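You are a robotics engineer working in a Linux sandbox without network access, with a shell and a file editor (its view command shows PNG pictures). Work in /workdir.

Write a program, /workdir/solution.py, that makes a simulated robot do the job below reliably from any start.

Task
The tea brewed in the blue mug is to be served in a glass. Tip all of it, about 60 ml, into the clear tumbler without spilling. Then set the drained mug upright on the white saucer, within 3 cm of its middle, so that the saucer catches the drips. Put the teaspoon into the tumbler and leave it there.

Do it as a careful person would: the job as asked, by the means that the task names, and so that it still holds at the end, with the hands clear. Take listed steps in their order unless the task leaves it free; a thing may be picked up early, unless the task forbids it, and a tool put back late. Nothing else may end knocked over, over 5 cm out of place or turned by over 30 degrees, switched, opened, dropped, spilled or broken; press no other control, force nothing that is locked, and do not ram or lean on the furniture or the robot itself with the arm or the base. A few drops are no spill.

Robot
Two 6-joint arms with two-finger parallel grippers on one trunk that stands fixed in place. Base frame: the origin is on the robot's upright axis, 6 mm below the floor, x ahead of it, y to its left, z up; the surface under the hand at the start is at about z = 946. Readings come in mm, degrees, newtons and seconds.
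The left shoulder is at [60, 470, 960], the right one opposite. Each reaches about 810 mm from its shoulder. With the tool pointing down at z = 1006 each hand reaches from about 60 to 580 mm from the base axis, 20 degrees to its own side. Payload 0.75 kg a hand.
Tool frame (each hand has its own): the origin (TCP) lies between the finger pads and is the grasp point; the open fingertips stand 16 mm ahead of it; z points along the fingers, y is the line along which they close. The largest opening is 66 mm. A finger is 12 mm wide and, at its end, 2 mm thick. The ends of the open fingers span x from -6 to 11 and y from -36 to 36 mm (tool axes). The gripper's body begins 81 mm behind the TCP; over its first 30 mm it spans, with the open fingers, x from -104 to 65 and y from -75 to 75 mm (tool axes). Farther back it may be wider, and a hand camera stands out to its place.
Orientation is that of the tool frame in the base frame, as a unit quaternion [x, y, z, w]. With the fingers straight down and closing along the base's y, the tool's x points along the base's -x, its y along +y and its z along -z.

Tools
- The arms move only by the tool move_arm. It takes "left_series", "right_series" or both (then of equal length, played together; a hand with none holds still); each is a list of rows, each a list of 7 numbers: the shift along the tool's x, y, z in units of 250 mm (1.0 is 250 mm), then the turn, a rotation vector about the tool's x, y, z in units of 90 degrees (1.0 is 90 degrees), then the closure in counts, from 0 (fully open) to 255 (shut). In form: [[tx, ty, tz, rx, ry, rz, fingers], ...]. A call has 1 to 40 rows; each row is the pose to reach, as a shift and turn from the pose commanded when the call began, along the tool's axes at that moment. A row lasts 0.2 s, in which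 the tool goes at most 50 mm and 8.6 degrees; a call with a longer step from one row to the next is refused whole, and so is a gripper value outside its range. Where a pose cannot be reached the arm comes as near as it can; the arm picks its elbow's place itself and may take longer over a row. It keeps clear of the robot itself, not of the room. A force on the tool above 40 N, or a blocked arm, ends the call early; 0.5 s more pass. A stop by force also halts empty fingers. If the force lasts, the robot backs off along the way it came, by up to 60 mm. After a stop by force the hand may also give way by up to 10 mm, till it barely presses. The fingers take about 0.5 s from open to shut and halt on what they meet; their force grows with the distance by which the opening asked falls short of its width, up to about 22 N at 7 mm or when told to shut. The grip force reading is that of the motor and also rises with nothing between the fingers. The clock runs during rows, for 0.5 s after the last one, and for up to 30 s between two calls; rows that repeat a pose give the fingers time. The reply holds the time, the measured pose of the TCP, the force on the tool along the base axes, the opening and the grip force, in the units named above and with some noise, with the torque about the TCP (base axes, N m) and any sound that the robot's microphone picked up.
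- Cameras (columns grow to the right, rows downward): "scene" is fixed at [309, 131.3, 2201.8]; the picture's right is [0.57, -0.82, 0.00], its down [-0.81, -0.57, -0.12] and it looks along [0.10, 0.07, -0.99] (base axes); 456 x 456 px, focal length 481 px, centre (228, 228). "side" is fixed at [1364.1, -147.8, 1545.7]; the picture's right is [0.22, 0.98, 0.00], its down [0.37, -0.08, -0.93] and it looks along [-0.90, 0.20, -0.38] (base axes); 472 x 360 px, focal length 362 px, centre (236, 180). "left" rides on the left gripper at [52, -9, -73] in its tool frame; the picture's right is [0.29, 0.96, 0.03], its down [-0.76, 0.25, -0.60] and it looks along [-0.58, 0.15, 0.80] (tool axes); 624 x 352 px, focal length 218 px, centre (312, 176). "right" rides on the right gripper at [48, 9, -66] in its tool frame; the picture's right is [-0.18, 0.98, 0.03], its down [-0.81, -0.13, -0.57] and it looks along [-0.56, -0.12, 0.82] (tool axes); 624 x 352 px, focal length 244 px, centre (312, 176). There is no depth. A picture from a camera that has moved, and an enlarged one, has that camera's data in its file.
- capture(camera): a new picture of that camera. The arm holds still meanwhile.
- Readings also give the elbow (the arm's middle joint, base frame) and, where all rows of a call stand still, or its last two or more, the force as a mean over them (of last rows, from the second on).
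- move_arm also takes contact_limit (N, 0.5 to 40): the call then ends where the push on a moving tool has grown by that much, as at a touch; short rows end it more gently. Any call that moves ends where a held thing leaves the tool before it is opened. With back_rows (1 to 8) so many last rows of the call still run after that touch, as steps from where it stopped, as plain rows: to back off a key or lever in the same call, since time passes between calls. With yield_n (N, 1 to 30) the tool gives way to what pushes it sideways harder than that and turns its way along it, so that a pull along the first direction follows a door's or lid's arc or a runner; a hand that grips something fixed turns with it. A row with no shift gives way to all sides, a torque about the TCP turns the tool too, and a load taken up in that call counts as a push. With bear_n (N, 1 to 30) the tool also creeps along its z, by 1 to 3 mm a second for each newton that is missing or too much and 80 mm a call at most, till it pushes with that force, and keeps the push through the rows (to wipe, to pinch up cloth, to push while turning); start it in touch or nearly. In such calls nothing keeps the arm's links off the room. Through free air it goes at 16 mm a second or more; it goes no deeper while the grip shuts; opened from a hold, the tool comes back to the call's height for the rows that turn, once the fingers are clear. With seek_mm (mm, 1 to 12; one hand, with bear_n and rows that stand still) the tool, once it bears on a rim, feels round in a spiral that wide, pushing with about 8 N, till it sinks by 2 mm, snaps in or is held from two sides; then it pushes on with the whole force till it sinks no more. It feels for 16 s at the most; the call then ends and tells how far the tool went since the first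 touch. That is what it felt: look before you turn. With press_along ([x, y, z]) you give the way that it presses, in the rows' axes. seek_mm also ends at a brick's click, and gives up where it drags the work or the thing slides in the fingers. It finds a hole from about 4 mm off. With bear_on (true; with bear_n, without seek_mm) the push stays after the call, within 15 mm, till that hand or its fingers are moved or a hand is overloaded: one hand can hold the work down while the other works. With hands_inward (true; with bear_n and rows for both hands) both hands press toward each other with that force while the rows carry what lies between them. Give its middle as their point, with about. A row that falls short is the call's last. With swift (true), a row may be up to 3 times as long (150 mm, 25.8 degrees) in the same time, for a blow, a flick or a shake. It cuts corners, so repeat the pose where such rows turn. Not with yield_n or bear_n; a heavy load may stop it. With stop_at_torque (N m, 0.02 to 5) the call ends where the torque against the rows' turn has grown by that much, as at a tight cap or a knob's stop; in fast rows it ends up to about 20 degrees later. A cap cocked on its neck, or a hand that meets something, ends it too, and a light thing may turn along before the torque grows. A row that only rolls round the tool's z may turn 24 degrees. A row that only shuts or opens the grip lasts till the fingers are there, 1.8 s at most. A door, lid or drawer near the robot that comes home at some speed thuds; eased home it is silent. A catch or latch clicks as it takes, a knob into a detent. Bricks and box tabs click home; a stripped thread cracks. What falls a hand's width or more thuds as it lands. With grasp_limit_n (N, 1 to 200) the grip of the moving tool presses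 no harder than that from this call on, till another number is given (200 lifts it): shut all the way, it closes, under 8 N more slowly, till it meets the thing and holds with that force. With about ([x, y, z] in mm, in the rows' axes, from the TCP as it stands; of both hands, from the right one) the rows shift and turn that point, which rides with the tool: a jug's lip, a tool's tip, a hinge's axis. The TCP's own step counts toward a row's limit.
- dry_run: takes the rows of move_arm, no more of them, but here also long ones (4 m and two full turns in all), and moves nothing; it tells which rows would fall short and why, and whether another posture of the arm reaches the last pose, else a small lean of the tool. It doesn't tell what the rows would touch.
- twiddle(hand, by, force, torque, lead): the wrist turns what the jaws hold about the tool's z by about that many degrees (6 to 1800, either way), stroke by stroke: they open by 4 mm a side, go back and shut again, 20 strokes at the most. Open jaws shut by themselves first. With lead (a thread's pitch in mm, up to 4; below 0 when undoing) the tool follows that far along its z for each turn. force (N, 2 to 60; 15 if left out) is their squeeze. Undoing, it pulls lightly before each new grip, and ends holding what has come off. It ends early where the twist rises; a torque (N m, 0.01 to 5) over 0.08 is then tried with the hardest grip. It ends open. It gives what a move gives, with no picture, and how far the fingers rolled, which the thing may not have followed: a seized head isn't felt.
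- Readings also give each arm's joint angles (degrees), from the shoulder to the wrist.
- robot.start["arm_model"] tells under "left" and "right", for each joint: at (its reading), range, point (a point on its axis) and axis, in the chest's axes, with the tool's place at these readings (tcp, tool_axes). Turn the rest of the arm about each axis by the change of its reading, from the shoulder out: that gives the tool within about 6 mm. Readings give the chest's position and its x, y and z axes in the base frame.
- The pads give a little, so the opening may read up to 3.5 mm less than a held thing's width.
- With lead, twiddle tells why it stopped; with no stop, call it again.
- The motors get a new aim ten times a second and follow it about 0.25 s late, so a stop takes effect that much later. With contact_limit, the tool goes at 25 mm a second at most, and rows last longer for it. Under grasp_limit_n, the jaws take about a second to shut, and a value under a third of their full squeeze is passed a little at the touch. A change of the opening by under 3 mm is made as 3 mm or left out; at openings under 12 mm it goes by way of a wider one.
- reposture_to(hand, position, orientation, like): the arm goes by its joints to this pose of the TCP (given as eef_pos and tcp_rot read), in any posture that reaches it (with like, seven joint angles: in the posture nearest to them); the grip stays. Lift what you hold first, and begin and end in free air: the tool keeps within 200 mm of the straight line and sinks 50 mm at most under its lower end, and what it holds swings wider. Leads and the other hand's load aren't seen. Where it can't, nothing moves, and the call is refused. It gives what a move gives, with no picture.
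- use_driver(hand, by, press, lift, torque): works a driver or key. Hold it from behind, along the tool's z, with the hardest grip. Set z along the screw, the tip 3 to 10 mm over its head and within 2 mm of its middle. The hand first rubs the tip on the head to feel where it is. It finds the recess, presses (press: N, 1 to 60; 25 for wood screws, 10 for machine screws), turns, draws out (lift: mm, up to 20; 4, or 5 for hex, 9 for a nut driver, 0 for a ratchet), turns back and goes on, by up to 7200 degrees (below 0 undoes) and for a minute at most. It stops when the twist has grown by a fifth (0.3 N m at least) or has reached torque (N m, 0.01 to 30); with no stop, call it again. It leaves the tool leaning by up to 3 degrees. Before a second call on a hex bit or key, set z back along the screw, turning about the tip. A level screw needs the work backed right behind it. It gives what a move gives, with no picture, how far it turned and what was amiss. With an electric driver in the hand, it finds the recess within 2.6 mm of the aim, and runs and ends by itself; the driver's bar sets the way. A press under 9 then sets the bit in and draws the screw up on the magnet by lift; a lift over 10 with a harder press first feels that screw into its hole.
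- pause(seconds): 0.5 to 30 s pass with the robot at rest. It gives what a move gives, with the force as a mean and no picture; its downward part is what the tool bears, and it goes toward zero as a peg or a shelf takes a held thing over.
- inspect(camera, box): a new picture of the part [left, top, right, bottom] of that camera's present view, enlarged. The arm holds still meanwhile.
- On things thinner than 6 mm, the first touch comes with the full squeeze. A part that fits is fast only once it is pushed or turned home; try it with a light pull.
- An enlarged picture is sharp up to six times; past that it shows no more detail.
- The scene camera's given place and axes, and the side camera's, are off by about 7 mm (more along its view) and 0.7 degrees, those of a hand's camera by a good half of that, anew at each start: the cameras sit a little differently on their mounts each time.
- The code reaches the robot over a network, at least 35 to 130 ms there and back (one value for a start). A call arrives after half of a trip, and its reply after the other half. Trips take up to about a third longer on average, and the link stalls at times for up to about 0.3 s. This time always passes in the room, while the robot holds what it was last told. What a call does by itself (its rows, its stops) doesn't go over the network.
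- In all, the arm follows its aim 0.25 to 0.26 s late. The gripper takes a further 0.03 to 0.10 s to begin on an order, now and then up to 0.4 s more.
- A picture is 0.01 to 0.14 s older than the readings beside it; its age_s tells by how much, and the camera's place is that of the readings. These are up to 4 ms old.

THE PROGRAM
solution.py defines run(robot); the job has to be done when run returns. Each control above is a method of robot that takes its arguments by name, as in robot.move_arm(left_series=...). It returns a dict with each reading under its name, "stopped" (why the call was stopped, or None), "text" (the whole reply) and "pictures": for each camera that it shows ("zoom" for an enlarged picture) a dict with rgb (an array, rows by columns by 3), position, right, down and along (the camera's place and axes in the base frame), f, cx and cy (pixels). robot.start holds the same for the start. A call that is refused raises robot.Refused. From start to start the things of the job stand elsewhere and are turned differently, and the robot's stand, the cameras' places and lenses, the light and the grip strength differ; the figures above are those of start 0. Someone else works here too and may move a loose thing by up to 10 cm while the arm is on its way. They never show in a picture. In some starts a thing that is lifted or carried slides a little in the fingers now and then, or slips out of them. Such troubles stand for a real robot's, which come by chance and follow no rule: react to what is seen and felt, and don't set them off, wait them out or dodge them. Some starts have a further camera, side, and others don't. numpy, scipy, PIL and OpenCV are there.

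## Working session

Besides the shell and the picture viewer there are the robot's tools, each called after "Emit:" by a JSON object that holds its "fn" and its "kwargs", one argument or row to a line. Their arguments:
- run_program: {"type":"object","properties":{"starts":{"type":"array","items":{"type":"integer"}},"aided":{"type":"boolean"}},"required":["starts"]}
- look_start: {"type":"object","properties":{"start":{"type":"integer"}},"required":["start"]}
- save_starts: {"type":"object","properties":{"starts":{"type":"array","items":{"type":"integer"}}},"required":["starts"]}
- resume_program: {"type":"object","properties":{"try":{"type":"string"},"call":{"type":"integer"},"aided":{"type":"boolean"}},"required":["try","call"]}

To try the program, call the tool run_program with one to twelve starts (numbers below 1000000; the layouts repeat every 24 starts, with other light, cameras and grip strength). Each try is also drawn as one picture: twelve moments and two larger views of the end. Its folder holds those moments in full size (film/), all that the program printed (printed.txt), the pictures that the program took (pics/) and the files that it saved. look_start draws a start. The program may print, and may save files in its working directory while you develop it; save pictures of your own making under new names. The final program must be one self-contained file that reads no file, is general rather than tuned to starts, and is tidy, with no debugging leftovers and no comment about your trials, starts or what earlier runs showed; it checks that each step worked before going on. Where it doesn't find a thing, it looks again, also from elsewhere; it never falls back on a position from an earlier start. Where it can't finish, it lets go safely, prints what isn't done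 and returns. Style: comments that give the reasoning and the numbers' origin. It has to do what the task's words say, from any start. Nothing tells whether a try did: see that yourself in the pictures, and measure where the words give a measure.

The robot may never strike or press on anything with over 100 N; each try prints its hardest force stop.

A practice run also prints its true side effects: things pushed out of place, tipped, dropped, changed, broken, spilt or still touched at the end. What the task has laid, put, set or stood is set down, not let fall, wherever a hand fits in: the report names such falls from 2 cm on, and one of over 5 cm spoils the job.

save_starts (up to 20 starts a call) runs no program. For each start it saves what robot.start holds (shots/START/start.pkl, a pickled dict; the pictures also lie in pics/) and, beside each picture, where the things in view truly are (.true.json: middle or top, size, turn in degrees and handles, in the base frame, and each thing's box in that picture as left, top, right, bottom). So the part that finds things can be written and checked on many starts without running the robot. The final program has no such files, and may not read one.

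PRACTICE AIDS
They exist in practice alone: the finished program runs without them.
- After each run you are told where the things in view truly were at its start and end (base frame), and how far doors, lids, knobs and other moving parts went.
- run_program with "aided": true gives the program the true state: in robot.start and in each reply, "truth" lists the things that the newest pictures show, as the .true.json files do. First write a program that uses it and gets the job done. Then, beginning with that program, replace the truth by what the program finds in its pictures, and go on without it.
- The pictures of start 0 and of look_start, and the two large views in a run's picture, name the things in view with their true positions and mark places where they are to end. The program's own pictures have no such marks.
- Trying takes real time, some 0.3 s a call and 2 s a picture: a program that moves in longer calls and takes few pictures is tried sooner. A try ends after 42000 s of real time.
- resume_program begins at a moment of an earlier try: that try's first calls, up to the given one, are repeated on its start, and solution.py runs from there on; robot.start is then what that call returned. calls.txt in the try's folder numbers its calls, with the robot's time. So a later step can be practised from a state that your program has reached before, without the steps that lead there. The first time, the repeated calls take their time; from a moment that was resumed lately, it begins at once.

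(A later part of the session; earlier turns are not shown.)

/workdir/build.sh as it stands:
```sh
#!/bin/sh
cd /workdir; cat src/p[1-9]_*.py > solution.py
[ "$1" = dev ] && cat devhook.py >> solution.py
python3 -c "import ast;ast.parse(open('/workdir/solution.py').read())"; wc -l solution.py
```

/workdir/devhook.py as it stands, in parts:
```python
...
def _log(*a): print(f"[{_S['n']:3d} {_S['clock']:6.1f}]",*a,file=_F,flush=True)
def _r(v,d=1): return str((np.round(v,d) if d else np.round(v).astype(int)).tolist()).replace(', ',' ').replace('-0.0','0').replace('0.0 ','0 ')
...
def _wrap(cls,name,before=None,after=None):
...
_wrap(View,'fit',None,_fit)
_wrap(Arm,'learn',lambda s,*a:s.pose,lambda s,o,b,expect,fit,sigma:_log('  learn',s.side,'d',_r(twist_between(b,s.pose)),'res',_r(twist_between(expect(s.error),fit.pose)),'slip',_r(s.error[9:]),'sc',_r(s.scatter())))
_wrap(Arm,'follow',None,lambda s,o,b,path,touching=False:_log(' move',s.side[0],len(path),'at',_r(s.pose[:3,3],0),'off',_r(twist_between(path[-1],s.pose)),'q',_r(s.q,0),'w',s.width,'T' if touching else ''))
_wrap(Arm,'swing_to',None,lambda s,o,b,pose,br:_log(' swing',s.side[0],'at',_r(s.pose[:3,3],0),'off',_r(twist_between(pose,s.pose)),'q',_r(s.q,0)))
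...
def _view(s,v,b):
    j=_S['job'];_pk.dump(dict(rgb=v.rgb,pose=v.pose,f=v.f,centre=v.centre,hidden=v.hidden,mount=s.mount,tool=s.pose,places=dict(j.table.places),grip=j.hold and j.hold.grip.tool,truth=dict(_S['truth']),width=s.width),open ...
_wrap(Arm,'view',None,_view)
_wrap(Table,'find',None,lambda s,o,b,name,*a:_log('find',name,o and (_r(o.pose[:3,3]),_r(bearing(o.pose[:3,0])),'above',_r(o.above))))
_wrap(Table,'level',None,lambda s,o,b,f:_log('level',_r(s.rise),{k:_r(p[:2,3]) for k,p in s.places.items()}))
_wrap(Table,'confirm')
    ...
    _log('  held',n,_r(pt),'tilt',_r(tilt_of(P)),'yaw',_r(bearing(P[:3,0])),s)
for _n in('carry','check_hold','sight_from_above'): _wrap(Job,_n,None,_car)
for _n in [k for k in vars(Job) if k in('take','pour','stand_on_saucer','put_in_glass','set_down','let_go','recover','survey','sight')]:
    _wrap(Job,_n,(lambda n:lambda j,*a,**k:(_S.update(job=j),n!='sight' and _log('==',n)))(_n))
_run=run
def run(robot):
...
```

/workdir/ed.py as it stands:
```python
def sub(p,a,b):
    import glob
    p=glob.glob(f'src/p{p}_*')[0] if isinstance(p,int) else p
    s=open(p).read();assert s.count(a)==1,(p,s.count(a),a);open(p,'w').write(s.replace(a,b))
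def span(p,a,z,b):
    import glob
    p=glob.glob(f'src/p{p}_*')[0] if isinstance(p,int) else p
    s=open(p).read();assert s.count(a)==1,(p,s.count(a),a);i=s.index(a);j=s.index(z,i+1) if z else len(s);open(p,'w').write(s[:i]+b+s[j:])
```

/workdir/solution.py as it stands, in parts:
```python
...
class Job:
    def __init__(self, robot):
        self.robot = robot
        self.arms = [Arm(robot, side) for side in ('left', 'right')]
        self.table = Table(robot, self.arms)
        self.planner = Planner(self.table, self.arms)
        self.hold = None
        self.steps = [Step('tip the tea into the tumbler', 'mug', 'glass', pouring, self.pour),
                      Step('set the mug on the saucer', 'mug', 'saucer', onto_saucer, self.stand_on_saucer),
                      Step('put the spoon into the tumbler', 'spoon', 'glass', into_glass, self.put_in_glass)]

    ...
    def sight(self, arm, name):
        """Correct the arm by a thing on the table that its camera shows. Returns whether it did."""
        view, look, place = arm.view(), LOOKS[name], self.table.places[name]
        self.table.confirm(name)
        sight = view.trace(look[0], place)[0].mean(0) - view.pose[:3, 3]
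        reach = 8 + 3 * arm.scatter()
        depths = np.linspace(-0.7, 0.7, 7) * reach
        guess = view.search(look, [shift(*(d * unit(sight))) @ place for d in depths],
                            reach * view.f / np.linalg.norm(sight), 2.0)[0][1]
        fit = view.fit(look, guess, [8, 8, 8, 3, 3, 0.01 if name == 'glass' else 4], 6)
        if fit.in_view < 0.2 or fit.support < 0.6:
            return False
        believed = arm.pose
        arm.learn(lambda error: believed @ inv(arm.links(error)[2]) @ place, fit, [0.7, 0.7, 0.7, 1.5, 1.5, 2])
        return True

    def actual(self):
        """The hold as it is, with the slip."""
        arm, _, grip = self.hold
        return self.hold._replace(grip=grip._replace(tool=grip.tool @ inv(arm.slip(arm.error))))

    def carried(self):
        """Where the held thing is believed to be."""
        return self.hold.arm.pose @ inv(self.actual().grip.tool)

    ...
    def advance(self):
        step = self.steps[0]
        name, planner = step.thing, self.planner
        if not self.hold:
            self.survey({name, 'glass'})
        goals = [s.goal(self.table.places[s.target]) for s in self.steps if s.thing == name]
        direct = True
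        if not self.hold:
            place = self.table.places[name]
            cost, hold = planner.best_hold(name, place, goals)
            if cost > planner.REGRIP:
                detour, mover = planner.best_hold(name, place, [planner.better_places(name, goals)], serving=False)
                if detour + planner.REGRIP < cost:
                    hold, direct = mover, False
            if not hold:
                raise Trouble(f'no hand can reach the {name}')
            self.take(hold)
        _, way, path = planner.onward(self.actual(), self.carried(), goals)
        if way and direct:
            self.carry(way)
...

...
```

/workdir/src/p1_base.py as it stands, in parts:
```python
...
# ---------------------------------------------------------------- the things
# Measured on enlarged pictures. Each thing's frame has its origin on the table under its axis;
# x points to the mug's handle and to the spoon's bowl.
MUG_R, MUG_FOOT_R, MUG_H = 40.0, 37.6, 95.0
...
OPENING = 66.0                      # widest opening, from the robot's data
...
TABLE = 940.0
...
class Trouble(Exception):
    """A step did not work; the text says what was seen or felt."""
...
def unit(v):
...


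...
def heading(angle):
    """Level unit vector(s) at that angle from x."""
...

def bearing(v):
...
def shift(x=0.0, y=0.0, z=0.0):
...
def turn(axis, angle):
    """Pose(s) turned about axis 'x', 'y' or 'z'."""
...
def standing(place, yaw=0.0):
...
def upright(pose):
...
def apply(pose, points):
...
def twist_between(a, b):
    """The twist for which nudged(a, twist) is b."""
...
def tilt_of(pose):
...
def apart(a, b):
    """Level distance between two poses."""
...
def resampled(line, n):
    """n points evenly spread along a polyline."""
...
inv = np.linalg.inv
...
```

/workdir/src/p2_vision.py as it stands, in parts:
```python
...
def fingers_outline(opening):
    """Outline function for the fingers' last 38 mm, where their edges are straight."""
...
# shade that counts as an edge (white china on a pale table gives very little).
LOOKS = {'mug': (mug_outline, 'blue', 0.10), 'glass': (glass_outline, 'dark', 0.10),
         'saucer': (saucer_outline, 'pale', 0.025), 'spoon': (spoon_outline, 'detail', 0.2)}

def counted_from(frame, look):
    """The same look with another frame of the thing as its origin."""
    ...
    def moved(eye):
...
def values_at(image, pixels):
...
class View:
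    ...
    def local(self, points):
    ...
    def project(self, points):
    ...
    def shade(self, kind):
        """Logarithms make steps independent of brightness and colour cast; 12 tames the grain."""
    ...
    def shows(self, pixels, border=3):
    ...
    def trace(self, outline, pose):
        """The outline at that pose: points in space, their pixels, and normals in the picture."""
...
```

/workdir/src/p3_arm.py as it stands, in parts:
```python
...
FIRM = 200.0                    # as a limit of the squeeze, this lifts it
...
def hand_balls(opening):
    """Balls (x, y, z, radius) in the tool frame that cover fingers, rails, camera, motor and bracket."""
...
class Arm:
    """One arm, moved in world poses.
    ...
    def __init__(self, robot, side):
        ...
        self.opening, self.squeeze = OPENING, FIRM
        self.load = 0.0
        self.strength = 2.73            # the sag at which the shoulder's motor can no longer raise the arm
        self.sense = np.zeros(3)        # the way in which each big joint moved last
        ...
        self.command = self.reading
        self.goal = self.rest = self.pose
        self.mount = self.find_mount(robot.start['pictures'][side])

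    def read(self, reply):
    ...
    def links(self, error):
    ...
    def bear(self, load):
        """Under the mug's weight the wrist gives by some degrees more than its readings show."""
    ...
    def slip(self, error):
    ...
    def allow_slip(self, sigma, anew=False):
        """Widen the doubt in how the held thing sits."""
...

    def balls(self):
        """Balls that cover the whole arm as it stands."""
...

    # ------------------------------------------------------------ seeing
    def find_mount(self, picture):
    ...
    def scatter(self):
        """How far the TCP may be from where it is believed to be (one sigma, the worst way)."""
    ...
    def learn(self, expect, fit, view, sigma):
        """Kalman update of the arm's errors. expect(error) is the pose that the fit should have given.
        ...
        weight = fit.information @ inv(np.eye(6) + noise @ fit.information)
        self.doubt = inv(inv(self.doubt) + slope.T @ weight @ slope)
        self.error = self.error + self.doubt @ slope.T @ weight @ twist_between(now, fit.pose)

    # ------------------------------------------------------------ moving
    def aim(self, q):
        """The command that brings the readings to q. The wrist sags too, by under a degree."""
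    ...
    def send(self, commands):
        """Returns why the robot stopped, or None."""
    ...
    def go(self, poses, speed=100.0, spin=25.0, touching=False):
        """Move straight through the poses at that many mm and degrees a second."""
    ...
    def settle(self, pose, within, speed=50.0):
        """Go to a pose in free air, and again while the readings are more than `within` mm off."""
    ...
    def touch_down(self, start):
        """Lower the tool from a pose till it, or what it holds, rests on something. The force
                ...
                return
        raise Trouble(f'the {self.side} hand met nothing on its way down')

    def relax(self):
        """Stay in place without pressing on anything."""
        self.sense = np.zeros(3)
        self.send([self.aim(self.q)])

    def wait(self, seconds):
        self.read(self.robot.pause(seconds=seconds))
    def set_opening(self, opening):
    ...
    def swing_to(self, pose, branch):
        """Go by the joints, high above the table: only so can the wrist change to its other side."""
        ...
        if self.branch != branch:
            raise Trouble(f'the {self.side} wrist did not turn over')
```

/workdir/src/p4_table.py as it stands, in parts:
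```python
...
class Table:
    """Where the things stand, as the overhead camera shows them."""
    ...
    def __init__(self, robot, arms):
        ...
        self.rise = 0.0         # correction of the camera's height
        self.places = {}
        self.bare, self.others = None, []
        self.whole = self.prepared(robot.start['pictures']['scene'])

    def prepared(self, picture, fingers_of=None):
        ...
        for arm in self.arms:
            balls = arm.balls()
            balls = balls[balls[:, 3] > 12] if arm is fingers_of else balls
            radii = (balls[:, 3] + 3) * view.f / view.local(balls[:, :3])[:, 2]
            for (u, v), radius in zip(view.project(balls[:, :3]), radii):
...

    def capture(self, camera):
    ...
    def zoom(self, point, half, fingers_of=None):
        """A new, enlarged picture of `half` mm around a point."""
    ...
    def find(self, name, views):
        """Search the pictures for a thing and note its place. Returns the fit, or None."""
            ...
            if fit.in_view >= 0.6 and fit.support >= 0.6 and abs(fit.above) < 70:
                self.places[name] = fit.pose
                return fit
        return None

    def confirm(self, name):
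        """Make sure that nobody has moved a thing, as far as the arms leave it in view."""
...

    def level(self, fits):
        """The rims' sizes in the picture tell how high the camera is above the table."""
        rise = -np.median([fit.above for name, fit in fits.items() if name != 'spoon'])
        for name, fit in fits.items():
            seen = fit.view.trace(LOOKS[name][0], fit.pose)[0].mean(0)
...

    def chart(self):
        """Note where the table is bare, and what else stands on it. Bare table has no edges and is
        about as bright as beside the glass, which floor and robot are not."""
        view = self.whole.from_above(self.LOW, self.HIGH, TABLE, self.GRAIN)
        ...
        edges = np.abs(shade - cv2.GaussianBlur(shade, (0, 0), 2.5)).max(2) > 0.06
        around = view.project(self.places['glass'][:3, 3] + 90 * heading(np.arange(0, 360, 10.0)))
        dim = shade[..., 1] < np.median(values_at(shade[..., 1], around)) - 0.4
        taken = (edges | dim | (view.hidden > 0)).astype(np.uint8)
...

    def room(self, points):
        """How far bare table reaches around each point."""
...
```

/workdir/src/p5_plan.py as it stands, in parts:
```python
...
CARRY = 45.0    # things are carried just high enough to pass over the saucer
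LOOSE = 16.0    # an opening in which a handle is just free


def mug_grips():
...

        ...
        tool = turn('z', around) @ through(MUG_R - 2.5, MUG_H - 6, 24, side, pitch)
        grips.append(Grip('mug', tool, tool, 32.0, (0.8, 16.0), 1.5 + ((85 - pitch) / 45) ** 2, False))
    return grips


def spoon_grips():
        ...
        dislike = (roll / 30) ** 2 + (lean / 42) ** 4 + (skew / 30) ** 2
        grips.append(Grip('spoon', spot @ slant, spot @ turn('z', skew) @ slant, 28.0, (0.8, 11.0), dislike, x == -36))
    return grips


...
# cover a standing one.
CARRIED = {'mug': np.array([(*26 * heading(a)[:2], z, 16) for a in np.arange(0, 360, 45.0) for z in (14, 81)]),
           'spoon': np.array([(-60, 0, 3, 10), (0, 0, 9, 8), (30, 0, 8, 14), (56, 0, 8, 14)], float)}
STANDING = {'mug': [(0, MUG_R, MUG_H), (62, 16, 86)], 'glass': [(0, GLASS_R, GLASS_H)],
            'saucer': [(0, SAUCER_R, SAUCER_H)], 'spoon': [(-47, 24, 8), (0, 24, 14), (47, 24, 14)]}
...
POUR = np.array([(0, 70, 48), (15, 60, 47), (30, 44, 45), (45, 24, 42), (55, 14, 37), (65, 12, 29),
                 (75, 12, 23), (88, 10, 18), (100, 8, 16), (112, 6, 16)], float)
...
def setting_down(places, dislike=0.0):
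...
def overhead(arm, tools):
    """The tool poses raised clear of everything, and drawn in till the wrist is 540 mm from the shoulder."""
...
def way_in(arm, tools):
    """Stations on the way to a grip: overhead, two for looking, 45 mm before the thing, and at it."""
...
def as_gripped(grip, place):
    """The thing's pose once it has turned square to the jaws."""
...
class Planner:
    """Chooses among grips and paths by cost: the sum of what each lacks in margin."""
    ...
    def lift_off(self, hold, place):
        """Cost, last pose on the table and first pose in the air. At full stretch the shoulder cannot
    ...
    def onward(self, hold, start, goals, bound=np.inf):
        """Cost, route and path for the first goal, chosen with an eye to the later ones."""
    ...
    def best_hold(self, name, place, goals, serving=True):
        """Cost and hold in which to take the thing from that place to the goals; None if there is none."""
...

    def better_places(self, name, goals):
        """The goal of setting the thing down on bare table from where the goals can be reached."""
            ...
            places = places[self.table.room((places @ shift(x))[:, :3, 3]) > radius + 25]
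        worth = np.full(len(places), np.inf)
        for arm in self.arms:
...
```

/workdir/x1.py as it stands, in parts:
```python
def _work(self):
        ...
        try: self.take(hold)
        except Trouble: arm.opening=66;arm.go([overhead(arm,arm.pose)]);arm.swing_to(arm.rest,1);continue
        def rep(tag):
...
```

```bash
cd /workdir && cat > src/p6_job.py <<'EOF'
# ---------------------------------------------------------------- handling a thing
class Hands:
    """Takes, carries and sets down one thing at a time."""

    def __init__(self, table, planner):
        self.table, self.planner = table, planner
        self.hold = None
        self.aloft = False      # whether the held thing has been lifted to its carrying height

    def actual(self):
        """The hold as it is, with the slip."""
        arm, _, grip = self.hold
        return self.hold._replace(grip=grip._replace(tool=grip.tool @ inv(arm.slip(arm.error))))

    def carried(self):
        """Where the held thing is believed to be."""
        return self.hold.arm.pose @ inv(self.actual().grip.tool)

    # ------------------------------------------------------------ looking
    def sight_ahead(self, arm, name):
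        """Correct the arm by a thing on the table that its camera shows. Returns whether it did."""
        view, look, place = arm.view(), LOOKS[name], self.table.places[name]
        self.table.confirm(name)
        sight = view.trace(look[0], place)[0].mean(0) - view.pose[:3, 3]
        reach = 8 + 3 * arm.scatter()
        depths = np.linspace(-0.7, 0.7, 7) * reach
        guess = view.search(look, [shift(*(d * unit(sight))) @ place for d in depths],
                            reach * view.f / np.linalg.norm(sight), 2.0)[0][1]
        fit = view.fit(look, guess, [8, 8, 8, 3, 3, 4], 6)
        if fit.in_view < 0.2 or fit.support < 0.6:
            return False
        believed = arm.pose
        arm.learn(lambda error: believed @ inv(arm.links(error)[2]) @ place, fit, view, [0.7, 0.7, 0.7, 1.5, 1.5, 2])
        return True

    def sight_mug(self):
        """Correct arm and slip by where the overhead camera shows the held mug. Returns the picture."""
        arm, _, grip = self.hold
        # Counted from the rim's middle, a tilt leaves the plainest edges where they are.
        rim = shift(z=MUG_H)
        look, pose = counted_from(rim, LOOKS['mug']), self.carried() @ rim
        view = self.table.zoom((pose @ shift(z=-35))[:3, 3], 120, arm)
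        scale = view.f / view.local(pose[:3, 3])[2]
        for reach, angles in ((35, (-12, 0, 12)), (6, range(-9, 10, 3))):
            tilted = [pose @ turn('x', a) @ turn('y', b) for a in angles for b in angles]
            pose = view.search(look, tilted, reach * scale, 2.0)[0][1]
        if tilt_of(pose) < 30:
            pose = view.search(look, pose @ turn('z', np.arange(-24, 25, 1.5)), 2 * scale, 2.0)[0][1]
        fit = view.fit(look, pose, [10, 10, 10, 4, 4, 4])
        if fit.in_view > 0.35 and fit.support > 0.5:
            # A foot that hides under the rim gives no edge, but its not showing bounds the tilt.
            fit.information[3:, 3:] += np.eye(3) / 5.0 ** 2
            arm.allow_slip([1.5, 0.5, 1.5, 3, 3, 3])
            arm.learn(lambda error: arm.links(error)[2] @ arm.slip(error) @ inv(grip.tool) @ rim,
                      fit, view, [1, 1, 1, 1, 1, 2])
        return view

    def sight_fingers(self, arm):
        """Correct the arm by where the overhead camera shows its fingers."""
        look, pose = (fingers_outline(arm.width), 'dark', 0.15), arm.pose
        view = self.table.zoom(pose[:3, 3], 90, arm)
        reach = min(8 + 3 * arm.scatter(), 35) * view.f / view.local(pose[:3, 3])[2]
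        fit = view.fit(look, view.search(look, [pose], reach, 2.0)[0][1], [6, 6, 6, 2, 2, 2])
        if fit.in_view > 0.5 and fit.support > 0.6:
            arm.learn(lambda error: arm.links(error)[2], fit, view, [1.5, 1.5, 8, 4, 4, 3])

    # ------------------------------------------------------------ acting
    def approach(self, hold):
        """Bring the open jaws to 30 mm before the grip, looking on the way. Returns the pose ahead."""
        arm, branch, grip = hold
        top, high, low, near, entry = way_in(arm, self.table.places[grip.name] @ grip.entry)
        arm.way_back = []
        arm.swing_to(top, branch)
        arm.way_back = [top]
        seen = False
        for station in (high, low, near, entry @ shift(z=-30)):
            arm.go([station], 70.0)
            arm.way_back.insert(0, station)
            # From afar one good look will do. Close by, a thing that isn't seen may have been moved.
            seen = self.sight_ahead(arm, grip.name) or (seen and station is low)
            if not seen and station is not high:
                raise Trouble(f'the {arm.side} hand does not see the {grip.name} where it should be')
            if station is low:
                arm.set_opening(grip.opening)
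        return entry

    def take(self, hold):
        arm, _, grip = hold
        entry = self.approach(hold)
        place = as_gripped(grip, self.table.places[grip.name])
        if grip.name == 'spoon':
            # The handle is 3 mm high, so the tips have to be on the table. Slanted jaws leave it as they close.
            arm.settle(shift(z=12) @ entry, 1.5)
            arm.touch_down(shift(z=12) @ entry)
            arm.set_opening(LOOSE)
            arm.touch_down(shift(z=arm.pose[2, 3] - entry[2, 3]) @ entry)
        else:
            arm.settle(entry @ shift(z=-26), 1.5)
            arm.go([entry], 30.0)
            arm.opening = LOOSE
            arm.go([place @ grip.tool], 15.0, touching=True)
        arm.set_opening(0.0)
        arm.wait(0.5)
        if not grip.widths[0] < arm.width < grip.widths[1]:
            width = arm.width
            arm.set_opening(grip.opening)
            raise Trouble(f'the jaws shut to {width:.1f} mm, which is not the {grip.name}')
        self.hold = hold
        balls = CARRIED[grip.name]
        arm.cargo = np.c_[apply(inv(grip.tool), balls[:, :3]), balls[:, 3]]
        arm.allow_slip([2, 1, 2, 6, 6, 6], anew=True)
        self.lift(place)

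    def lift(self, place):
        arm, _, grip = self.hold
        _, drawn, lifted = self.planner.lift_off(self.hold, place)
        if apart(drawn, place) > 1:
            self.carry([drawn], 25.0, touching=True)
        arm.bear(float(grip.name == 'mug'))
        self.carry([lifted], 40.0)
        if self.carried()[2, 3] < lifted[2, 3] - 12:
            raise Trouble(f'the {arm.side} arm does not get the {grip.name} up')
        self.aloft = True
        if grip.name == 'mug':
            self.sight_mug()
            self.carry([lifted], 40.0)

    def carry(self, poses, speed=90.0, spin=25.0, touching=False):
        arm, _, grip = self.actual()
        arm.go(np.asarray(poses) @ grip.tool, speed, spin, touching)
        if arm.width < EMPTY:
            raise Trouble(f'the {grip.name} has slipped out of the jaws')

    def set_down(self, place):
        arm, _, grip = self.actual()
        above = shift(z=12) @ place @ grip.tool
        arm.settle(above, 2.0, 40.0)
        arm.touch_down(above)
        self.let_go()

    def let_go(self):
        arm, _, grip = self.hold
        # The arm would spring up by the weight that it no longer bears.
        arm.bear(0.0)
        if grip.name == 'mug' and grip.serves:
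            # Under the bow's crest the finger has no room to open, so it first slides to the loop's middle.
            arm.squeeze = 3.0
            arm.go([shift(z=-9.5) @ arm.pose @ shift(z=-5)], 10.0, touching=True)
            arm.set_opening(arm.width + 3.5)
            arm.set_opening(LOOSE + 2)
        else:
            arm.set_opening(grip.opening)
        self.forget(way_in(arm, arm.pose)[3::-1])
        arm.retire()

    def forget(self, way_back):
        """Note that the hand is empty."""
        arm = self.hold.arm
        arm.bear(0.0)
        arm.squeeze, arm.cargo, arm.way_back = FIRM, np.zeros((0, 4)), list(way_back)
        self.hold, self.aloft = None, False

    def move_to(self, goal):
        """Set the held thing down at the best of a goal's places."""
        _, way, path = self.planner.onward(self.actual(), self.carried(), [goal])
        if not way:
            raise Trouble(f'there is no way on with the {self.hold.grip.name}')
        self.carry(way)
        if self.hold.grip.name == 'mug':
            self.sight_mug()
        self.set_down(path[-1])

    def recover(self, again):
        """After trouble, bring a held thing to where it is safe. again: that did not help last time."""
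        arm, _, grip = self.hold
        if arm.width < EMPTY or arm.opening > 0:
            back = arm.pose @ shift(z=-35)
            self.forget([back, overhead(arm, back)])
        elif not self.aloft:
            # The shoulder may be weaker than was thought; the next plan asks less of it.
            arm.strength -= 0.08
            arm.touch_down(arm.pose)
            self.let_go()
        elif again or grip.name == 'spoon':
            arm.go([shift(z=max(TABLE + 240 - arm.pose[2, 3], 0) / 2) @ arm.pose, overhead(arm, arm.pose)], 50.0)
        else:
            self.carry([shift(z=max(TABLE + CARRY - self.carried()[2, 3], 0)) @ self.carried()], 40.0)


# ---------------------------------------------------------------- the job
Step = namedtuple('Step', 'text thing target goal action done')


def tea_shows(view, vessel):
    """How much browner than the picture as a whole a vessel's inside is. The line of sight through
    the axis at half height passes the rim and meets the tea wherever the vessel stands."""
    brown = view.shade('brown')
    spots = [(x, y, 55.0) for x in range(-8, 9, 2) for y in range(-8, 9, 2)]
    return float(np.median(values_at(brown, view.project(apply(vessel, np.array(spots))))) - np.median(brown))


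def spoon_shows(before, now):
    """Whether a bar has come to lie across the glass between two fits of it. The spoon rests with
    its tip in the corner of the floor and its handle on the rim opposite, 36 degrees from upright."""
    handle = np.linspace((0, 0, 48), (54, 0, 120), 30)
    lines = apply(turn('z', np.arange(0, 360, 3.0)), handle)
    colours = [values_at(cv2.GaussianBlur(np.log(fit.view.rgb.astype(np.float32) + 12), (0, 0), 1.5),
                         fit.view.project(apply(fit.pose, lines))) for fit in (before, now)]
    change = colours[1] - colours[0]
    shares = (np.abs(change - np.median(change, (0, 1))).max(2) > 0.1).mean(1)
    return float(shares.max() - np.median(shares))


class Job:
    ATTEMPTS = 8    # for each step; setting a thing down to take it anew counts as one

    def __init__(self, robot):
        self.robot = robot
        self.arms = [Arm(robot, side) for side in ('left', 'right')]
        self.table = Table(robot, self.arms)
        self.planner = Planner(self.table, self.arms)
        self.hands = Hands(self.table, self.planner)
        self.unseen = list(LOOKS)
        self.pours, self.drained = 0, False
        self.without_spoon, self.spoon_in_glass = None, False
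        self.steps = [
            Step('tip the tea into the tumbler', 'mug', 'glass', pouring, self.pour, lambda: self.drained),
            Step('set the mug on the saucer', 'mug', 'saucer', onto_saucer, self.stand_on_saucer, self.on_saucer),
            Step('put the spoon into the tumbler', 'spoon', 'glass', into_glass, self.put_in_glass,
                 lambda: self.spoon_in_glass)]

    # ------------------------------------------------------------ finding the things
    def search(self, views):
        for name in list(self.unseen):
            if name == 'spoon' and self.without_spoon and 'glass' not in self.unseen:
                self.spoon_in_glass = spoon_shows(self.without_spoon, self.table.fits['glass']) > 0.3
            if name == 'spoon' and self.spoon_in_glass:
                self.table.places.pop(name, None)
                self.unseen.remove(name)
            elif self.table.find(name, views):
                self.unseen.remove(name)

    def survey(self):
        """Find all things anew. What isn't found may lie under an arm, so then the arms swing to
        either side, and all other cameras help to look."""
        table, hold = self.table, self.hands.hold
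        self.unseen = [name for name in LOOKS if not hold or name != hold.grip.name]
        table.whole = table.capture('scene')
        self.search([table.whole])
        if self.unseen:
            tops = [overhead(arm, arm.pose) for arm in self.arms]
            for outward in (40, -30):
                for arm, top in zip(self.arms, tops):
                    swing = standing(arm.shoulder, outward * np.sign(arm.shoulder[1])) @ shift(*-arm.shoulder)
                    if outward > 0 or not hold:
                        arm.way_back = []
                        arm.go([top, swing @ top], 80.0)
                self.search([table.capture(camera) for camera in ('scene', 'side')
                             if camera in self.robot.start['pictures']] + [arm.view() for arm in self.arms])
                if not self.unseen:
                    break
            self.retire()
        if table.places and not table.bare:
            table.level()
        if table.places and not hold:
            table.chart()

    def retire(self):
        for arm in self.arms:
            if not self.hands.hold or arm is not self.hands.hold.arm:
                arm.retire()

    # ------------------------------------------------------------ the steps
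    def pour(self, path):
        hands = self.hands
        try:
            # Up to 55 degrees nothing runs out; till then the aim is checked and mended.
            for stations in (path[:1], path[1:4], path[4:5]):
                hands.carry(stations, 60.0, 15.0)
                hands.sight_mug()
                self.table.confirm('glass')
            hands.carry(path[4:], 20.0, 5.0)
            hands.hold.arm.wait(5.0)
            self.pours += 1
        finally:
            if hands.hold.arm.width > EMPTY:
                passed = max(np.sum(POUR[:, 0] < tilt_of(hands.carried())), 1)
                hands.carry(path[:passed][::-1], 60.0, 20.0)
        view = hands.sight_mug()
        self.drained = tea_shows(view, hands.carried()) < 9 or self.pours >= 2

    def stand_on_saucer(self, path):
        for station in (path[0], shift(z=20) @ path[-1]):
            self.hands.carry([station], 40.0)
            self.hands.sight_mug()
            self.table.confirm('saucer')
        self.hands.set_down(path[-1])

    def on_saucer(self):
        """The task allows 30 mm; 8 of them are kept for the error of the measurement."""
        places = self.table.places
        held = self.hands.hold and self.hands.hold.grip.name == 'mug'
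        return not held and not {'mug', 'saucer'} & set(self.unseen) and apart(places['mug'], places['saucer']) < 22

    def put_in_glass(self, path):
        hands = self.hands
        self.without_spoon = self.table.fits['glass']
        for station in path[:2]:
            hands.carry([station], 50.0)
            hands.sight_fingers(hands.hold.arm)
            self.table.confirm('glass')
        hands.carry(path[1:], 30.0)
        hands.let_go()

    def advance(self, steps):
        """Do the first of the steps, or move its thing to where it can be done."""
        step, hands, planner, places = steps[0], self.hands, self.planner, self.table.places
        name = step.thing
        for needed in (name, step.target):
            if needed in self.unseen:
                raise Trouble(f'the {needed} is not to be seen')
        goals = [s.goal(places[s.target]) for s in steps if s.thing == name and s.target in places]
        aside = None
        if not hands.hold:
            cost, hold = planner.best_hold(name, places[name], goals)
            if cost > planner.REGRIP:
                better = planner.better_places(name, goals)
                detour, mover = planner.best_hold(name, places[name], [better], serving=False)
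                if detour + planner.REGRIP < cost:
                    hold, aside = mover, better
            if not hold:
                raise Trouble(f'no hand can reach the {name}')
            hands.take(hold)
        _, way, path = planner.onward(hands.actual(), hands.carried(), goals)
        if way and not aside and hands.hold.grip.serves:
            self.table.confirm(step.target)
            hands.carry(way)
            step.action(path)
        else:
            hands.move_to(aside or planner.better_places(name, goals))
        if not hands.hold:
            self.survey()

    def work(self):
        """Go on with the first step that the pictures don't show as done."""
        attempts = dict.fromkeys((step.text for step in self.steps), 0)
        troubles = 0
        self.survey()
        while steps := [step for step in self.steps if not step.done()]:
            attempts[steps[0].text] += 1
            if attempts[steps[0].text] > self.ATTEMPTS:
                return
            try:
                self.advance(steps)
                troubles = 0
            except (Trouble, self.robot.Refused) as trouble:
                print('Trouble:', trouble)
                troubles += 1
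                if self.hands.hold:
                    self.hands.recover(troubles > 1)
                self.retire()
                self.survey()

    def leave(self):
        """Set down what is still held, on bare table if there is a way there, and take the hands away."""
        hands = self.hands
        if hands.hold:
            try:
                hands.move_to(setting_down(self.planner.bare_places(hands.hold.grip.name)))
            except Trouble:
                if hands.hold:
                    hands.set_down(shift(z=TABLE - hands.carried()[2, 3]) @ upright(hands.carried()))
        self.retire()


def run(robot):
    job = Job(robot)
    for part in (job.work, job.leave):
        try:
            part()
        except (Trouble, robot.Refused) as trouble:
            print('Trouble:', trouble)
    undone = [step.text for step in job.steps if not step.done()]
    print('Not done: ' + '; '.join(undone) if undone else 'Done.')
EOF
python3 - <<'EOF'
from ed import *
sub(2,"""LOOKS = {'mug': (mug_outline, 'blue', 0.10), 'glass': (glass_outline, 'dark', 0.10),
         'saucer': (saucer_outline, 'pale', 0.025), 'spoon': (spoon_outline, 'detail', 0.2)}""",
"""LOOKS = {'saucer': (saucer_outline, 'pale', 0.025), 'glass': (glass_outline, 'dark', 0.10),
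         'mug': (mug_outline, 'blue', 0.10), 'spoon': (spoon_outline, 'detail', 0.2)}""")
sub(3,"        self.goal = self.rest = self.pose\n","""        self.rest = self.pose
        self.way_back = None            # the stations up to free air; None while the arm is at rest
""")
sub(3,"        self.load = 0.0\n","        self.load, self.cargo = 0.0, np.zeros((0, 4))   # cargo: balls that cover the held thing\n")
span(3,"    def balls(self):","    # ------------------------------------------------------------ seeing",'''    def balls(self, fingers):
        """Balls that cover the arm as it stands, with or without the fingers and what they hold."""
        elbow, wrist, tool = self.links(self.error)
        hand = hand_balls(self.width)
        hand = np.vstack([hand, self.cargo]) if fingers else hand[hand[:, 3] > 12]
        limbs = resampled(np.array([self.shoulder, elbow[:3, 3], wrist[:3, 3]]), 24)
        return np.vstack([np.c_[apply(tool, hand[:, :3]), hand[:, 3]], np.c_[limbs, np.full(24, 38.0)]])

''')
sub(3,"""                return
        raise Trouble(f'the {self.side} hand met nothing on its way down')

    def relax(self):
        \"\"\"Stay in place without pressing on anything.\"\"\"
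        self.sense = np.zeros(3)
        self.send([self.aim(self.q)])
""","""                # Stay there without pressing on.
                self.sense = np.zeros(3)
                self.send([self.aim(self.q)])
                return
        raise Trouble(f'the {self.side} hand met nothing on its way down')
""")
sub(3,"""            raise Trouble(f'the {self.side} wrist did not turn over')
""","""            raise Trouble(f'the {self.side} wrist did not turn over')

    def retire(self):
        \"\"\"Back out, slowly at first, and go to rest.\"\"\"
        if self.way_back is None:
            return
        way, self.way_back = self.way_back, []
        if way:
            self.go(way[:1], 40.0)
            self.go(way)
            self.set_opening(OPENING)
        self.swing_to(self.rest, 1)
        self.way_back = None
""")
sub(3,"""        self.doubt = inv(inv(self.doubt) + slope.T @ weight @ slope)
        self.error = self.error + self.doubt @ slope.T @ weight @ twist_between(now, fit.pose)
""","""        miss = twist_between(now, fit.pose)
        if miss @ weight @ inv(np.eye(6) + slope @ self.doubt @ slope.T @ weight) @ miss > 4 ** 2:
            # Four sigmas off: something has shifted, and the new picture counts for more than the old ones.
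            self.doubt[6:9, 6:9] += 0.5 * np.outer(miss[:3], miss[:3]) * (self.cargo.size == 0)
            self.doubt[9:, 9:] *= 4
        self.doubt = inv(inv(self.doubt) + slope.T @ weight @ slope)
        self.error = self.error + self.doubt @ slope.T @ weight @ miss
""")
sub(4,"""            balls = arm.balls()
            balls = balls[balls[:, 3] > 12] if arm is fingers_of else balls
""","""            balls = arm.balls(fingers=arm is not fingers_of)
""")
sub(4,"        self.places = {}\n","        self.places, self.fits = {}, {}\n")
sub(4,"""        \"\"\"Search the pictures for a thing and note its place. Returns the fit, or None.\"\"\"""","""        \"\"\"Search the pictures for a thing and note its place. Returns whether it was found.\"\"\"""")
sub(4,"""                self.places[name] = fit.pose
                return fit
        return None
""","""                self.places[name], self.fits[name] = fit.pose, fit
                return True
        return False
""")
sub(4,"    def level(self, fits):","    def level(self):")
sub(4,"""        rise = -np.median([fit.above for name, fit in fits.items() if name != 'spoon'])
        for name, fit in fits.items():""","""        rise = -np.median([fit.above for name, fit in self.fits.items() if name != 'spoon'] or [0.0])
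        for name, fit in self.fits.items():""")
sub(4,"about as bright as beside the glass, which","about as bright as beside the things, which")
sub(4,"""        around = view.project(self.places['glass'][:3, 3] + 90 * heading(np.arange(0, 360, 10.0)))
""","""        around = view.project(apply(np.array(list(self.places.values())), 100 * heading(np.arange(0, 360, 10.0))))
""")
sub(5,"LOOSE = 16.0    # an opening in which a handle is just free\n","LOOSE = 16.0    # an opening in which a handle is just free\nEMPTY = 0.6     # shut jaws that read less than this hold nothing\n")
sub(5,"32.0, (0.8, 16.0)","32.0, (EMPTY, 16.0)")
sub(5,"28.0, (0.8, 11.0)","28.0, (EMPTY, 11.0)")
sub(5,"""for a in np.arange(0, 360, 45.0) for z in (14, 81)]),""","""for a in np.arange(0, 360, 45.0) for z in (14, 81)]
                           + [(0, 0, MUG_H / 2, MUG_R)]),""")
span(5,"    def better_places(self, name, goals):","        worth = np.full",'''    def bare_places(self, name):
        grid = itertools.product(range(340, 720, 40), range(-640, 680, 40))
        places = np.concatenate([shift(x, y, TABLE) @ turn('z', np.arange(0, 360, 30.0)) for x, y in grid])
        for x, radius, _ in STANDING[name]:
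            places = places[self.table.room((places @ shift(x))[:, :3, 3]) > radius + 25]
        return places

    def better_places(self, name, goals):
        """The goal of setting the thing down on bare table from where the goals can be reached."""
        places = self.bare_places(name)
''')
h=open('devhook.py').read()
i=h.index("_wrap(Arm,'learn'");j=h.index("_wrap(Arm,'follow'")
h=h[:i]+"_wrap(Arm,'learn',lambda s,*a:s.pose,lambda s,o,b,expect,fit,view,sigma:_log('  learn',s.side,'d',_r(twist_between(b,s.pose)),'res',_r(twist_between(expect(s.error),fit.pose)),'slip',_r(s.error[9:]) if s.cargo.size else '','sc',_r(s.scatter())))\n"+h[j:]
h=h.replace("grip=j.hold and j.hold.grip.tool","grip=j.hands.hold and j.hands.hold.grip.tool")
h=h.replace("o and (_r(o.pose[:3,3]),_r(bearing(o.pose[:3,0])),'above',_r(o.above))","o and (_r(s.places[name][:3,3]),_r(bearing(s.places[name][:3,0])),'above',_r(s.fits[name].above))")
i=h.index("for _n in('carry','check_hold'");j=h.index("_run=run")
h=h[:i]+'''for _n in('carry','sight_mug','sight_fingers'): _wrap(Hands,_n,None,_car)
for _c in(Job,Hands):
  for _n in [k for k in vars(_c) if k in('take','pour','stand_on_saucer','put_in_glass','set_down','let_go','recover','survey','lift','move_to','advance','leave')]:
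    _wrap(_c,_n,(lambda n:lambda j,*a,**k:(isinstance(j,Job) and _S.update(job=j),_log('==',n)))(_n))
def _zoom(s,v,b,*a,**k):
    j=_S['job'];H=j.hands.hold
    if H and len(a)>2: _pk.dump(dict(jpg=cv2.imencode('.jpg',v.rgb,[1,95])[1],pose=v.pose,f=v.f,centre=v.centre,hidden=cv2.imencode('.png',v.hidden)[1],tool=H.arm.pose,carried=j.hands.carried(),name=H.grip.name,places=dict(s.places),truth=dict(_S['truth']),width=H.arm.width),open(f"z{_S['pic']+1:03d}.pkl",'wb'))
_wrap(Table,'zoom',None,_zoom)
def _fw(name):
    f=globals()[name]
    def g(*a):
        o=f(*a);_log('CHECK',name,o);return o
    globals()[name]=g
_fw('tea_shows');_fw('spoon_shows')
def _sv(j,o,b):
    for k in('mug','glass'):
        if k in j.table.fits and k not in j.unseen: _log('  tea in',k);tea_shows(j.table.fits[k].view,j.table.fits[k].pose)
_wrap(Job,'survey',None,_sv)
'''+h[j:]
open('devhook.py','w').write(h)
EOF
./build.sh dev; python3 --version
```

```text
1727 solution.py
Python 3.13.15
```

Emit:
{"fn": "run_program", "kwargs": {
  "starts": [3,4,6,11],
  "aided": true
}}

```text
start 3: the program ran to its end; ended at 1 s after 6 calls; force stops 0; side effects: none; picture: runs/020_start3/film.png
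truly, at the start (base frame, mm): blue mug middle [598.0, 223.0, 993.0], turned -79.0 degrees; tumbler middle [585.0, 419.0, 992.0], turned 170.0 degrees; saucer middle [442.0, 167.0, 956.0], turned 92.0 degrees; teaspoon middle [569.0, 626.0, 953.0], turned 167.0 degrees; bamboo trivet middle [529.0, -150.0, 950.0], turned -40.0 degrees
truly, at the end (base frame, mm): blue mug middle [598.0, 223.0, 993.0], turned -79.0 degrees; tumbler middle [585.0, 419.0, 992.0], turned 170.0 degrees; saucer middle [442.0, 167.0, 956.0], turned 92.0 degrees; teaspoon middle [569.0, 626.0, 953.0], turned 167.0 degrees; bamboo trivet middle [529.0, -150.0, 950.0], turned -40.0 degrees
ry: o=f(self,*a,**kw)
           ~^^^^^^^^^^^^^^
  File "solution.py", line 1661, in g
    try: o=f(self,*a,**kw)
           ~^^^^^^^^^^^^^^
  File "solution.py", line 1507, in survey
    table.level()
    ~~~~~~~~~~~^^
  File "solution.py", line 1665, in g
    if after: after(self,o,b,*a,**kw)
              ~~~~~^^^^^^^^^^^^^^^^^^
TypeError: <lambda>() missing 1 required positional argument: 'f'

clock 0.0 calls 6

start 4: the program ran to its end; ended at 1 s after 6 calls; force stops 0; side effects: none; picture: runs/020_start4/film.png
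truly, at the start (base frame, mm): blue mug middle [671.0, 583.0, 994.0], turned -58.0 degrees; tumbler middle [492.0, 705.0, 993.0], turned 11.0 degrees; saucer middle [569.0, 471.0, 957.0], turned 127.0 degrees; teaspoon middle [343.0, 845.0, 954.0], turned -82.0 degrees
truly, at the end (base frame, mm): blue mug middle [671.0, 583.0, 994.0], turned -58.0 degrees; tumbler middle [492.0, 705.0, 993.0], turned 11.0 degrees; saucer middle [569.0, 471.0, 957.0], turned 127.0 degrees; teaspoon middle [343.0, 845.0, 954.0], turned -82.0 degrees
ry: o=f(self,*a,**kw)
           ~^^^^^^^^^^^^^^
  File "solution.py", line 1661, in g
    try: o=f(self,*a,**kw)
           ~^^^^^^^^^^^^^^
  File "solution.py", line 1507, in survey
    table.level()
    ~~~~~~~~~~~^^
  File "solution.py", line 1665, in g
    if after: after(self,o,b,*a,**kw)
              ~~~~~^^^^^^^^^^^^^^^^^^
TypeError: <lambda>() missing 1 required positional argument: 'f'

clock 0.0 calls 6

start 6: the program ran to its end; ended at 2 s after 6 calls; force stops 0; side effects: none; picture: runs/020_start6/film.png
truly, at the start (base frame, mm): blue mug middle [665.0, -438.0, 981.0], turned -92.0 degrees; tumbler middle [492.0, -361.0, 979.0], turned 13.0 degrees; saucer middle [392.0, -550.0, 943.0], turned 10.0 degrees; teaspoon middle [374.0, -224.0, 941.0], turned -172.0 degrees; milk jug middle [646.0, 307.0, 983.0], turned 123.0 degrees
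truly, at the end (base frame, mm): blue mug middle [665.0, -438.0, 981.0], turned -92.0 degrees; tumbler middle [492.0, -361.0, 979.0], turned 13.0 degrees; saucer middle [392.0, -550.0, 943.0], turned 10.0 degrees; teaspoon middle [374.0, -224.0, 941.0], turned -172.0 degrees; milk jug middle [646.0, 307.0, 983.0], turned 123.0 degrees
ry: o=f(self,*a,**kw)
           ~^^^^^^^^^^^^^^
  File "solution.py", line 1661, in g
    try: o=f(self,*a,**kw)
           ~^^^^^^^^^^^^^^
  File "solution.py", line 1507, in survey
    table.level()
    ~~~~~~~~~~~^^
  File "solution.py", line 1665, in g
    if after: after(self,o,b,*a,**kw)
              ~~~~~^^^^^^^^^^^^^^^^^^
TypeError: <lambda>() missing 1 required positional argument: 'f'

clock 0.0 calls 6

start 11: the program ran to its end; ended at 2 s after 6 calls; force stops 0; side effects: none; picture: runs/020_start11/film.png
truly, at the start (base frame, mm): blue mug middle [705.0, 166.0, 995.0], turned -109.0 degrees; tumbler middle [703.0, 302.0, 994.0], turned 30.0 degrees; saucer middle [382.0, 52.0, 958.0], turned -124.0 degrees; teaspoon middle [625.0, 491.0, 955.0], turned -53.0 degrees; bamboo trivet middle [448.0, -263.0, 952.0], turned -133.0 degrees
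truly, at the end (base frame, mm): blue mug middle [705.0, 166.0, 995.0], turned -109.0 degrees; tumbler middle [703.0, 302.0, 994.0], turned 30.0 degrees; saucer middle [382.0, 52.0, 958.0], turned -124.0 degrees; teaspoon middle [625.0, 491.0, 955.0], turned -53.0 degrees; bamboo trivet middle [448.0, -263.0, 952.0], turned -133.0 degrees
ry: o=f(self,*a,**kw)
           ~^^^^^^^^^^^^^^
  File "solution.py", line 1661, in g
    try: o=f(self,*a,**kw)
           ~^^^^^^^^^^^^^^
  File "solution.py", line 1507, in survey
    table.level()
    ~~~~~~~~~~~^^
  File "solution.py", line 1665, in g
    if after: after(self,o,b,*a,**kw)
              ~~~~~^^^^^^^^^^^^^^^^^^
TypeError: <lambda>() missing 1 required positional argument: 'f'

clock 0.0 calls 6
```

```bash
cd /workdir && sed -i "s/lambda s,o,b,f:_log('level'/lambda s,o,b:_log('level'/" devhook.py && ./build.sh dev
cat > rep.py <<'EOF'
import sys,glob,re,os
# rep.py RUNPREFIX : short event list per run
for d in sorted(glob.glob(f'runs/{sys.argv[1]}*'),key=os.path.getmtime):
    print('#####',d)
    ev=[]
    for l in open(d+'/log.txt'):
        t=l[13:].strip();n=l[1:4].strip()
        if t.startswith('== ') and t[3:] not in('advance','lift','let_go','set_down'): ev.append(t[3:8]+n)
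        elif t.startswith('best_hold'): ev.append('<'+' '.join(t.split()[1:4])+'>')
        elif t.startswith(('TROUBLE','STOPPED','REFUSED','SOUND')): ev.append('\n  !'+n+' '+t[:150]+'\n')
        elif t.startswith('CHECK'): ev.append(t.split()[1][:3]+'=%.2f'%float(t.split()[2]))
        elif t.startswith('find') and 'False' in t: ev.append('NOTFOUND:'+t.split()[1])
        elif t.startswith('held') and 'BELIEF' in t:
            v=[float(x) for x in re.findall(r'BELIEF \[(.*?)\]',t)[0].split()]
            if max(map(abs,v))>8: ev.append(f'(off{n}{[round(x) for x in v]})')
        elif 'Error' in l: ev.append('\n'+l)
    print(' '.join(ev))
EOF
```

```text
1727 solution.py
```

Emit:
{"fn": "run_program", "kwargs": {
  "starts": [3,4,6,11],
  "aided": true
}}

```text
start 3: the program ran to its end; ended at 235 s after 221 calls; force stops 0; side effects: none; picture: runs/021_start3/film.png
truly, at the start (base frame, mm): blue mug middle [598.0, 223.0, 993.0], turned -79.0 degrees; tumbler middle [585.0, 419.0, 992.0], turned 170.0 degrees; saucer middle [442.0, 167.0, 956.0], turned 92.0 degrees; teaspoon middle [569.0, 626.0, 953.0], turned 167.0 degrees; bamboo trivet middle [529.0, -150.0, 950.0], turned -40.0 degrees
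truly, at the end (base frame, mm): blue mug middle [445.0, 149.0, 999.0], turned -82.0 degrees; tumbler middle [585.0, 419.0, 992.0], turned 170.0 degrees; saucer middle [442.0, 167.0, 956.0], turned 92.0 degrees; teaspoon middle [595.0, 412.0, 1013.0], turned 150.0 degrees; bamboo trivet middle [529.0, -150.0, 950.0], turned -40.0 degrees
truly, parts that move: near cable flap turns from 0 (shut) to 100 (open) degrees: -0 at the start, -0 to -0 on the way, -0 at the end; far cable flap turns from 0 (shut) to 100 (open) degrees: -0 at the start, -0 to -0 on the way, -0 at the end
Trouble: the left hand does not see the spoon where it should be
Trouble: the left arm stopped in row 6 (left hand): the held thing left the tool; the commanded pose is now the measured one
Trouble: the jaws shut to 0.0 mm, which is not the spoon
Done.
clock 234.7 calls 221

start 4: the program ran to its end; ended at 285 s after 265 calls; force stops 0; side effects: none; picture: runs/021_start4/film.png
truly, at the start (base frame, mm): blue mug middle [671.0, 583.0, 994.0], turned -58.0 degrees; tumbler middle [492.0, 705.0, 993.0], turned 11.0 degrees; saucer middle [569.0, 471.0, 957.0], turned 127.0 degrees; teaspoon middle [343.0, 845.0, 954.0], turned -82.0 degrees
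truly, at the end (base frame, mm): blue mug middle [580.0, 451.0, 1000.0], turned -67.0 degrees; tumbler middle [492.0, 705.0, 993.0], turned 11.0 degrees; saucer middle [569.0, 471.0, 957.0], turned 127.0 degrees; teaspoon middle [356.0, 844.0, 954.0], turned -81.0 degrees
truly, parts that move: near cable flap turns from 0 (shut) to 100 (open) degrees: -0 at the start, -0 to -0 on the way, -0 at the end; far cable flap turns from 0 (shut) to 100 (open) degrees: -0 at the start, -0 to -0 on the way, -0 at the end
Trouble: the jaws shut to 0.0 mm, which is not the spoon
Trouble: the jaws shut to 0.0 mm, which is not the spoon
Trouble: the left hand does not see the spoon where it should be
Trouble: the left hand does not see the spoon where it should be
Trouble: the left hand does not see the spoon where it should be
Trouble: the left hand does not see the spoon where it should be
Trouble: the left hand does not see the spoon where it should be
Trouble: the left hand does not see the spoon where it should be
Not done: put the spoon into the tumbler
clock 283.6 calls 265

start 6: the program ran to its end; ended at 109 s after 95 calls; force stops 0; side effects: blue mug tipped; blue mug was dropped, not set down; picture: runs/021_start6/film.png
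truly, at the start (base frame, mm): blue mug middle [665.0, -438.0, 981.0], turned -92.0 degrees; tumbler middle [492.0, -361.0, 979.0], turned 13.0 degrees; saucer middle [392.0, -550.0, 943.0], turned 10.0 degrees; teaspoon middle [374.0, -224.0, 941.0], turned -172.0 degrees; milk jug middle [646.0, 307.0, 983.0], turned 123.0 degrees
truly, at the end (base frame, mm): blue mug middle [624.0, -183.0, 964.0], turned 23.0 degrees; tumbler middle [492.0, -361.0, 979.0], turned 13.0 degrees; saucer middle [392.0, -550.0, 943.0], turned 10.0 degrees; teaspoon middle [374.0, -224.0, 941.0], turned -172.0 degrees; milk jug middle [646.0, 307.0, 983.0], turned 123.0 degrees
truly, parts that move: near cable flap turns from 0 (shut) to 100 (open) degrees: -0 at the start, -0 to -0 on the way, -0 at the end; far cable flap turns from 0 (shut) to 100 (open) degrees: -0 at the start, -0 to -0 on the way, -0 at the end
Trouble: there is no way on with the mug
Trouble: there is no way on with the mug
Trouble: there is no way on with the mug
Trouble: there is no way on with the mug
Trouble: there is no way on with the mug
Trouble: there is no way on with the mug
Trouble: there is no way on with the mug
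Trouble: there is no way on with the mug
Not done: set the mug on the saucer; put the spoon into the tumbler
clock 108.6 calls 95

start 11: the program ran to its end; ended at 148 s after 122 calls; force stops 0; side effects: none; picture: runs/021_start11/film.png
truly, at the start (base frame, mm): blue mug middle [705.0, 166.0, 995.0], turned -109.0 degrees; tumbler middle [703.0, 302.0, 994.0], turned 30.0 degrees; saucer middle [382.0, 52.0, 958.0], turned -124.0 degrees; teaspoon middle [625.0, 491.0, 955.0], turned -53.0 degrees; bamboo trivet middle [448.0, -263.0, 952.0], turned -133.0 degrees
truly, at the end (base frame, mm): blue mug middle [380.0, 33.0, 1001.0], turned -106.0 degrees; tumbler middle [703.0, 302.0, 994.0], turned 30.0 degrees; saucer middle [382.0, 52.0, 958.0], turned -124.0 degrees; teaspoon middle [693.0, 315.0, 1014.0], turned -28.0 degrees; bamboo trivet middle [448.0, -263.0, 952.0], turned -133.0 degrees
truly, parts that move: near cable flap turns from 0 (shut) to 100 (open) degrees: -0 at the start, -0 to -0 on the way, -0 at the end; far cable flap turns from 0 (shut) to 100 (open) degrees: -0 at the start, -0 to -0 on the way, -0 at the end
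Done.
clock 147.8 calls 122
```

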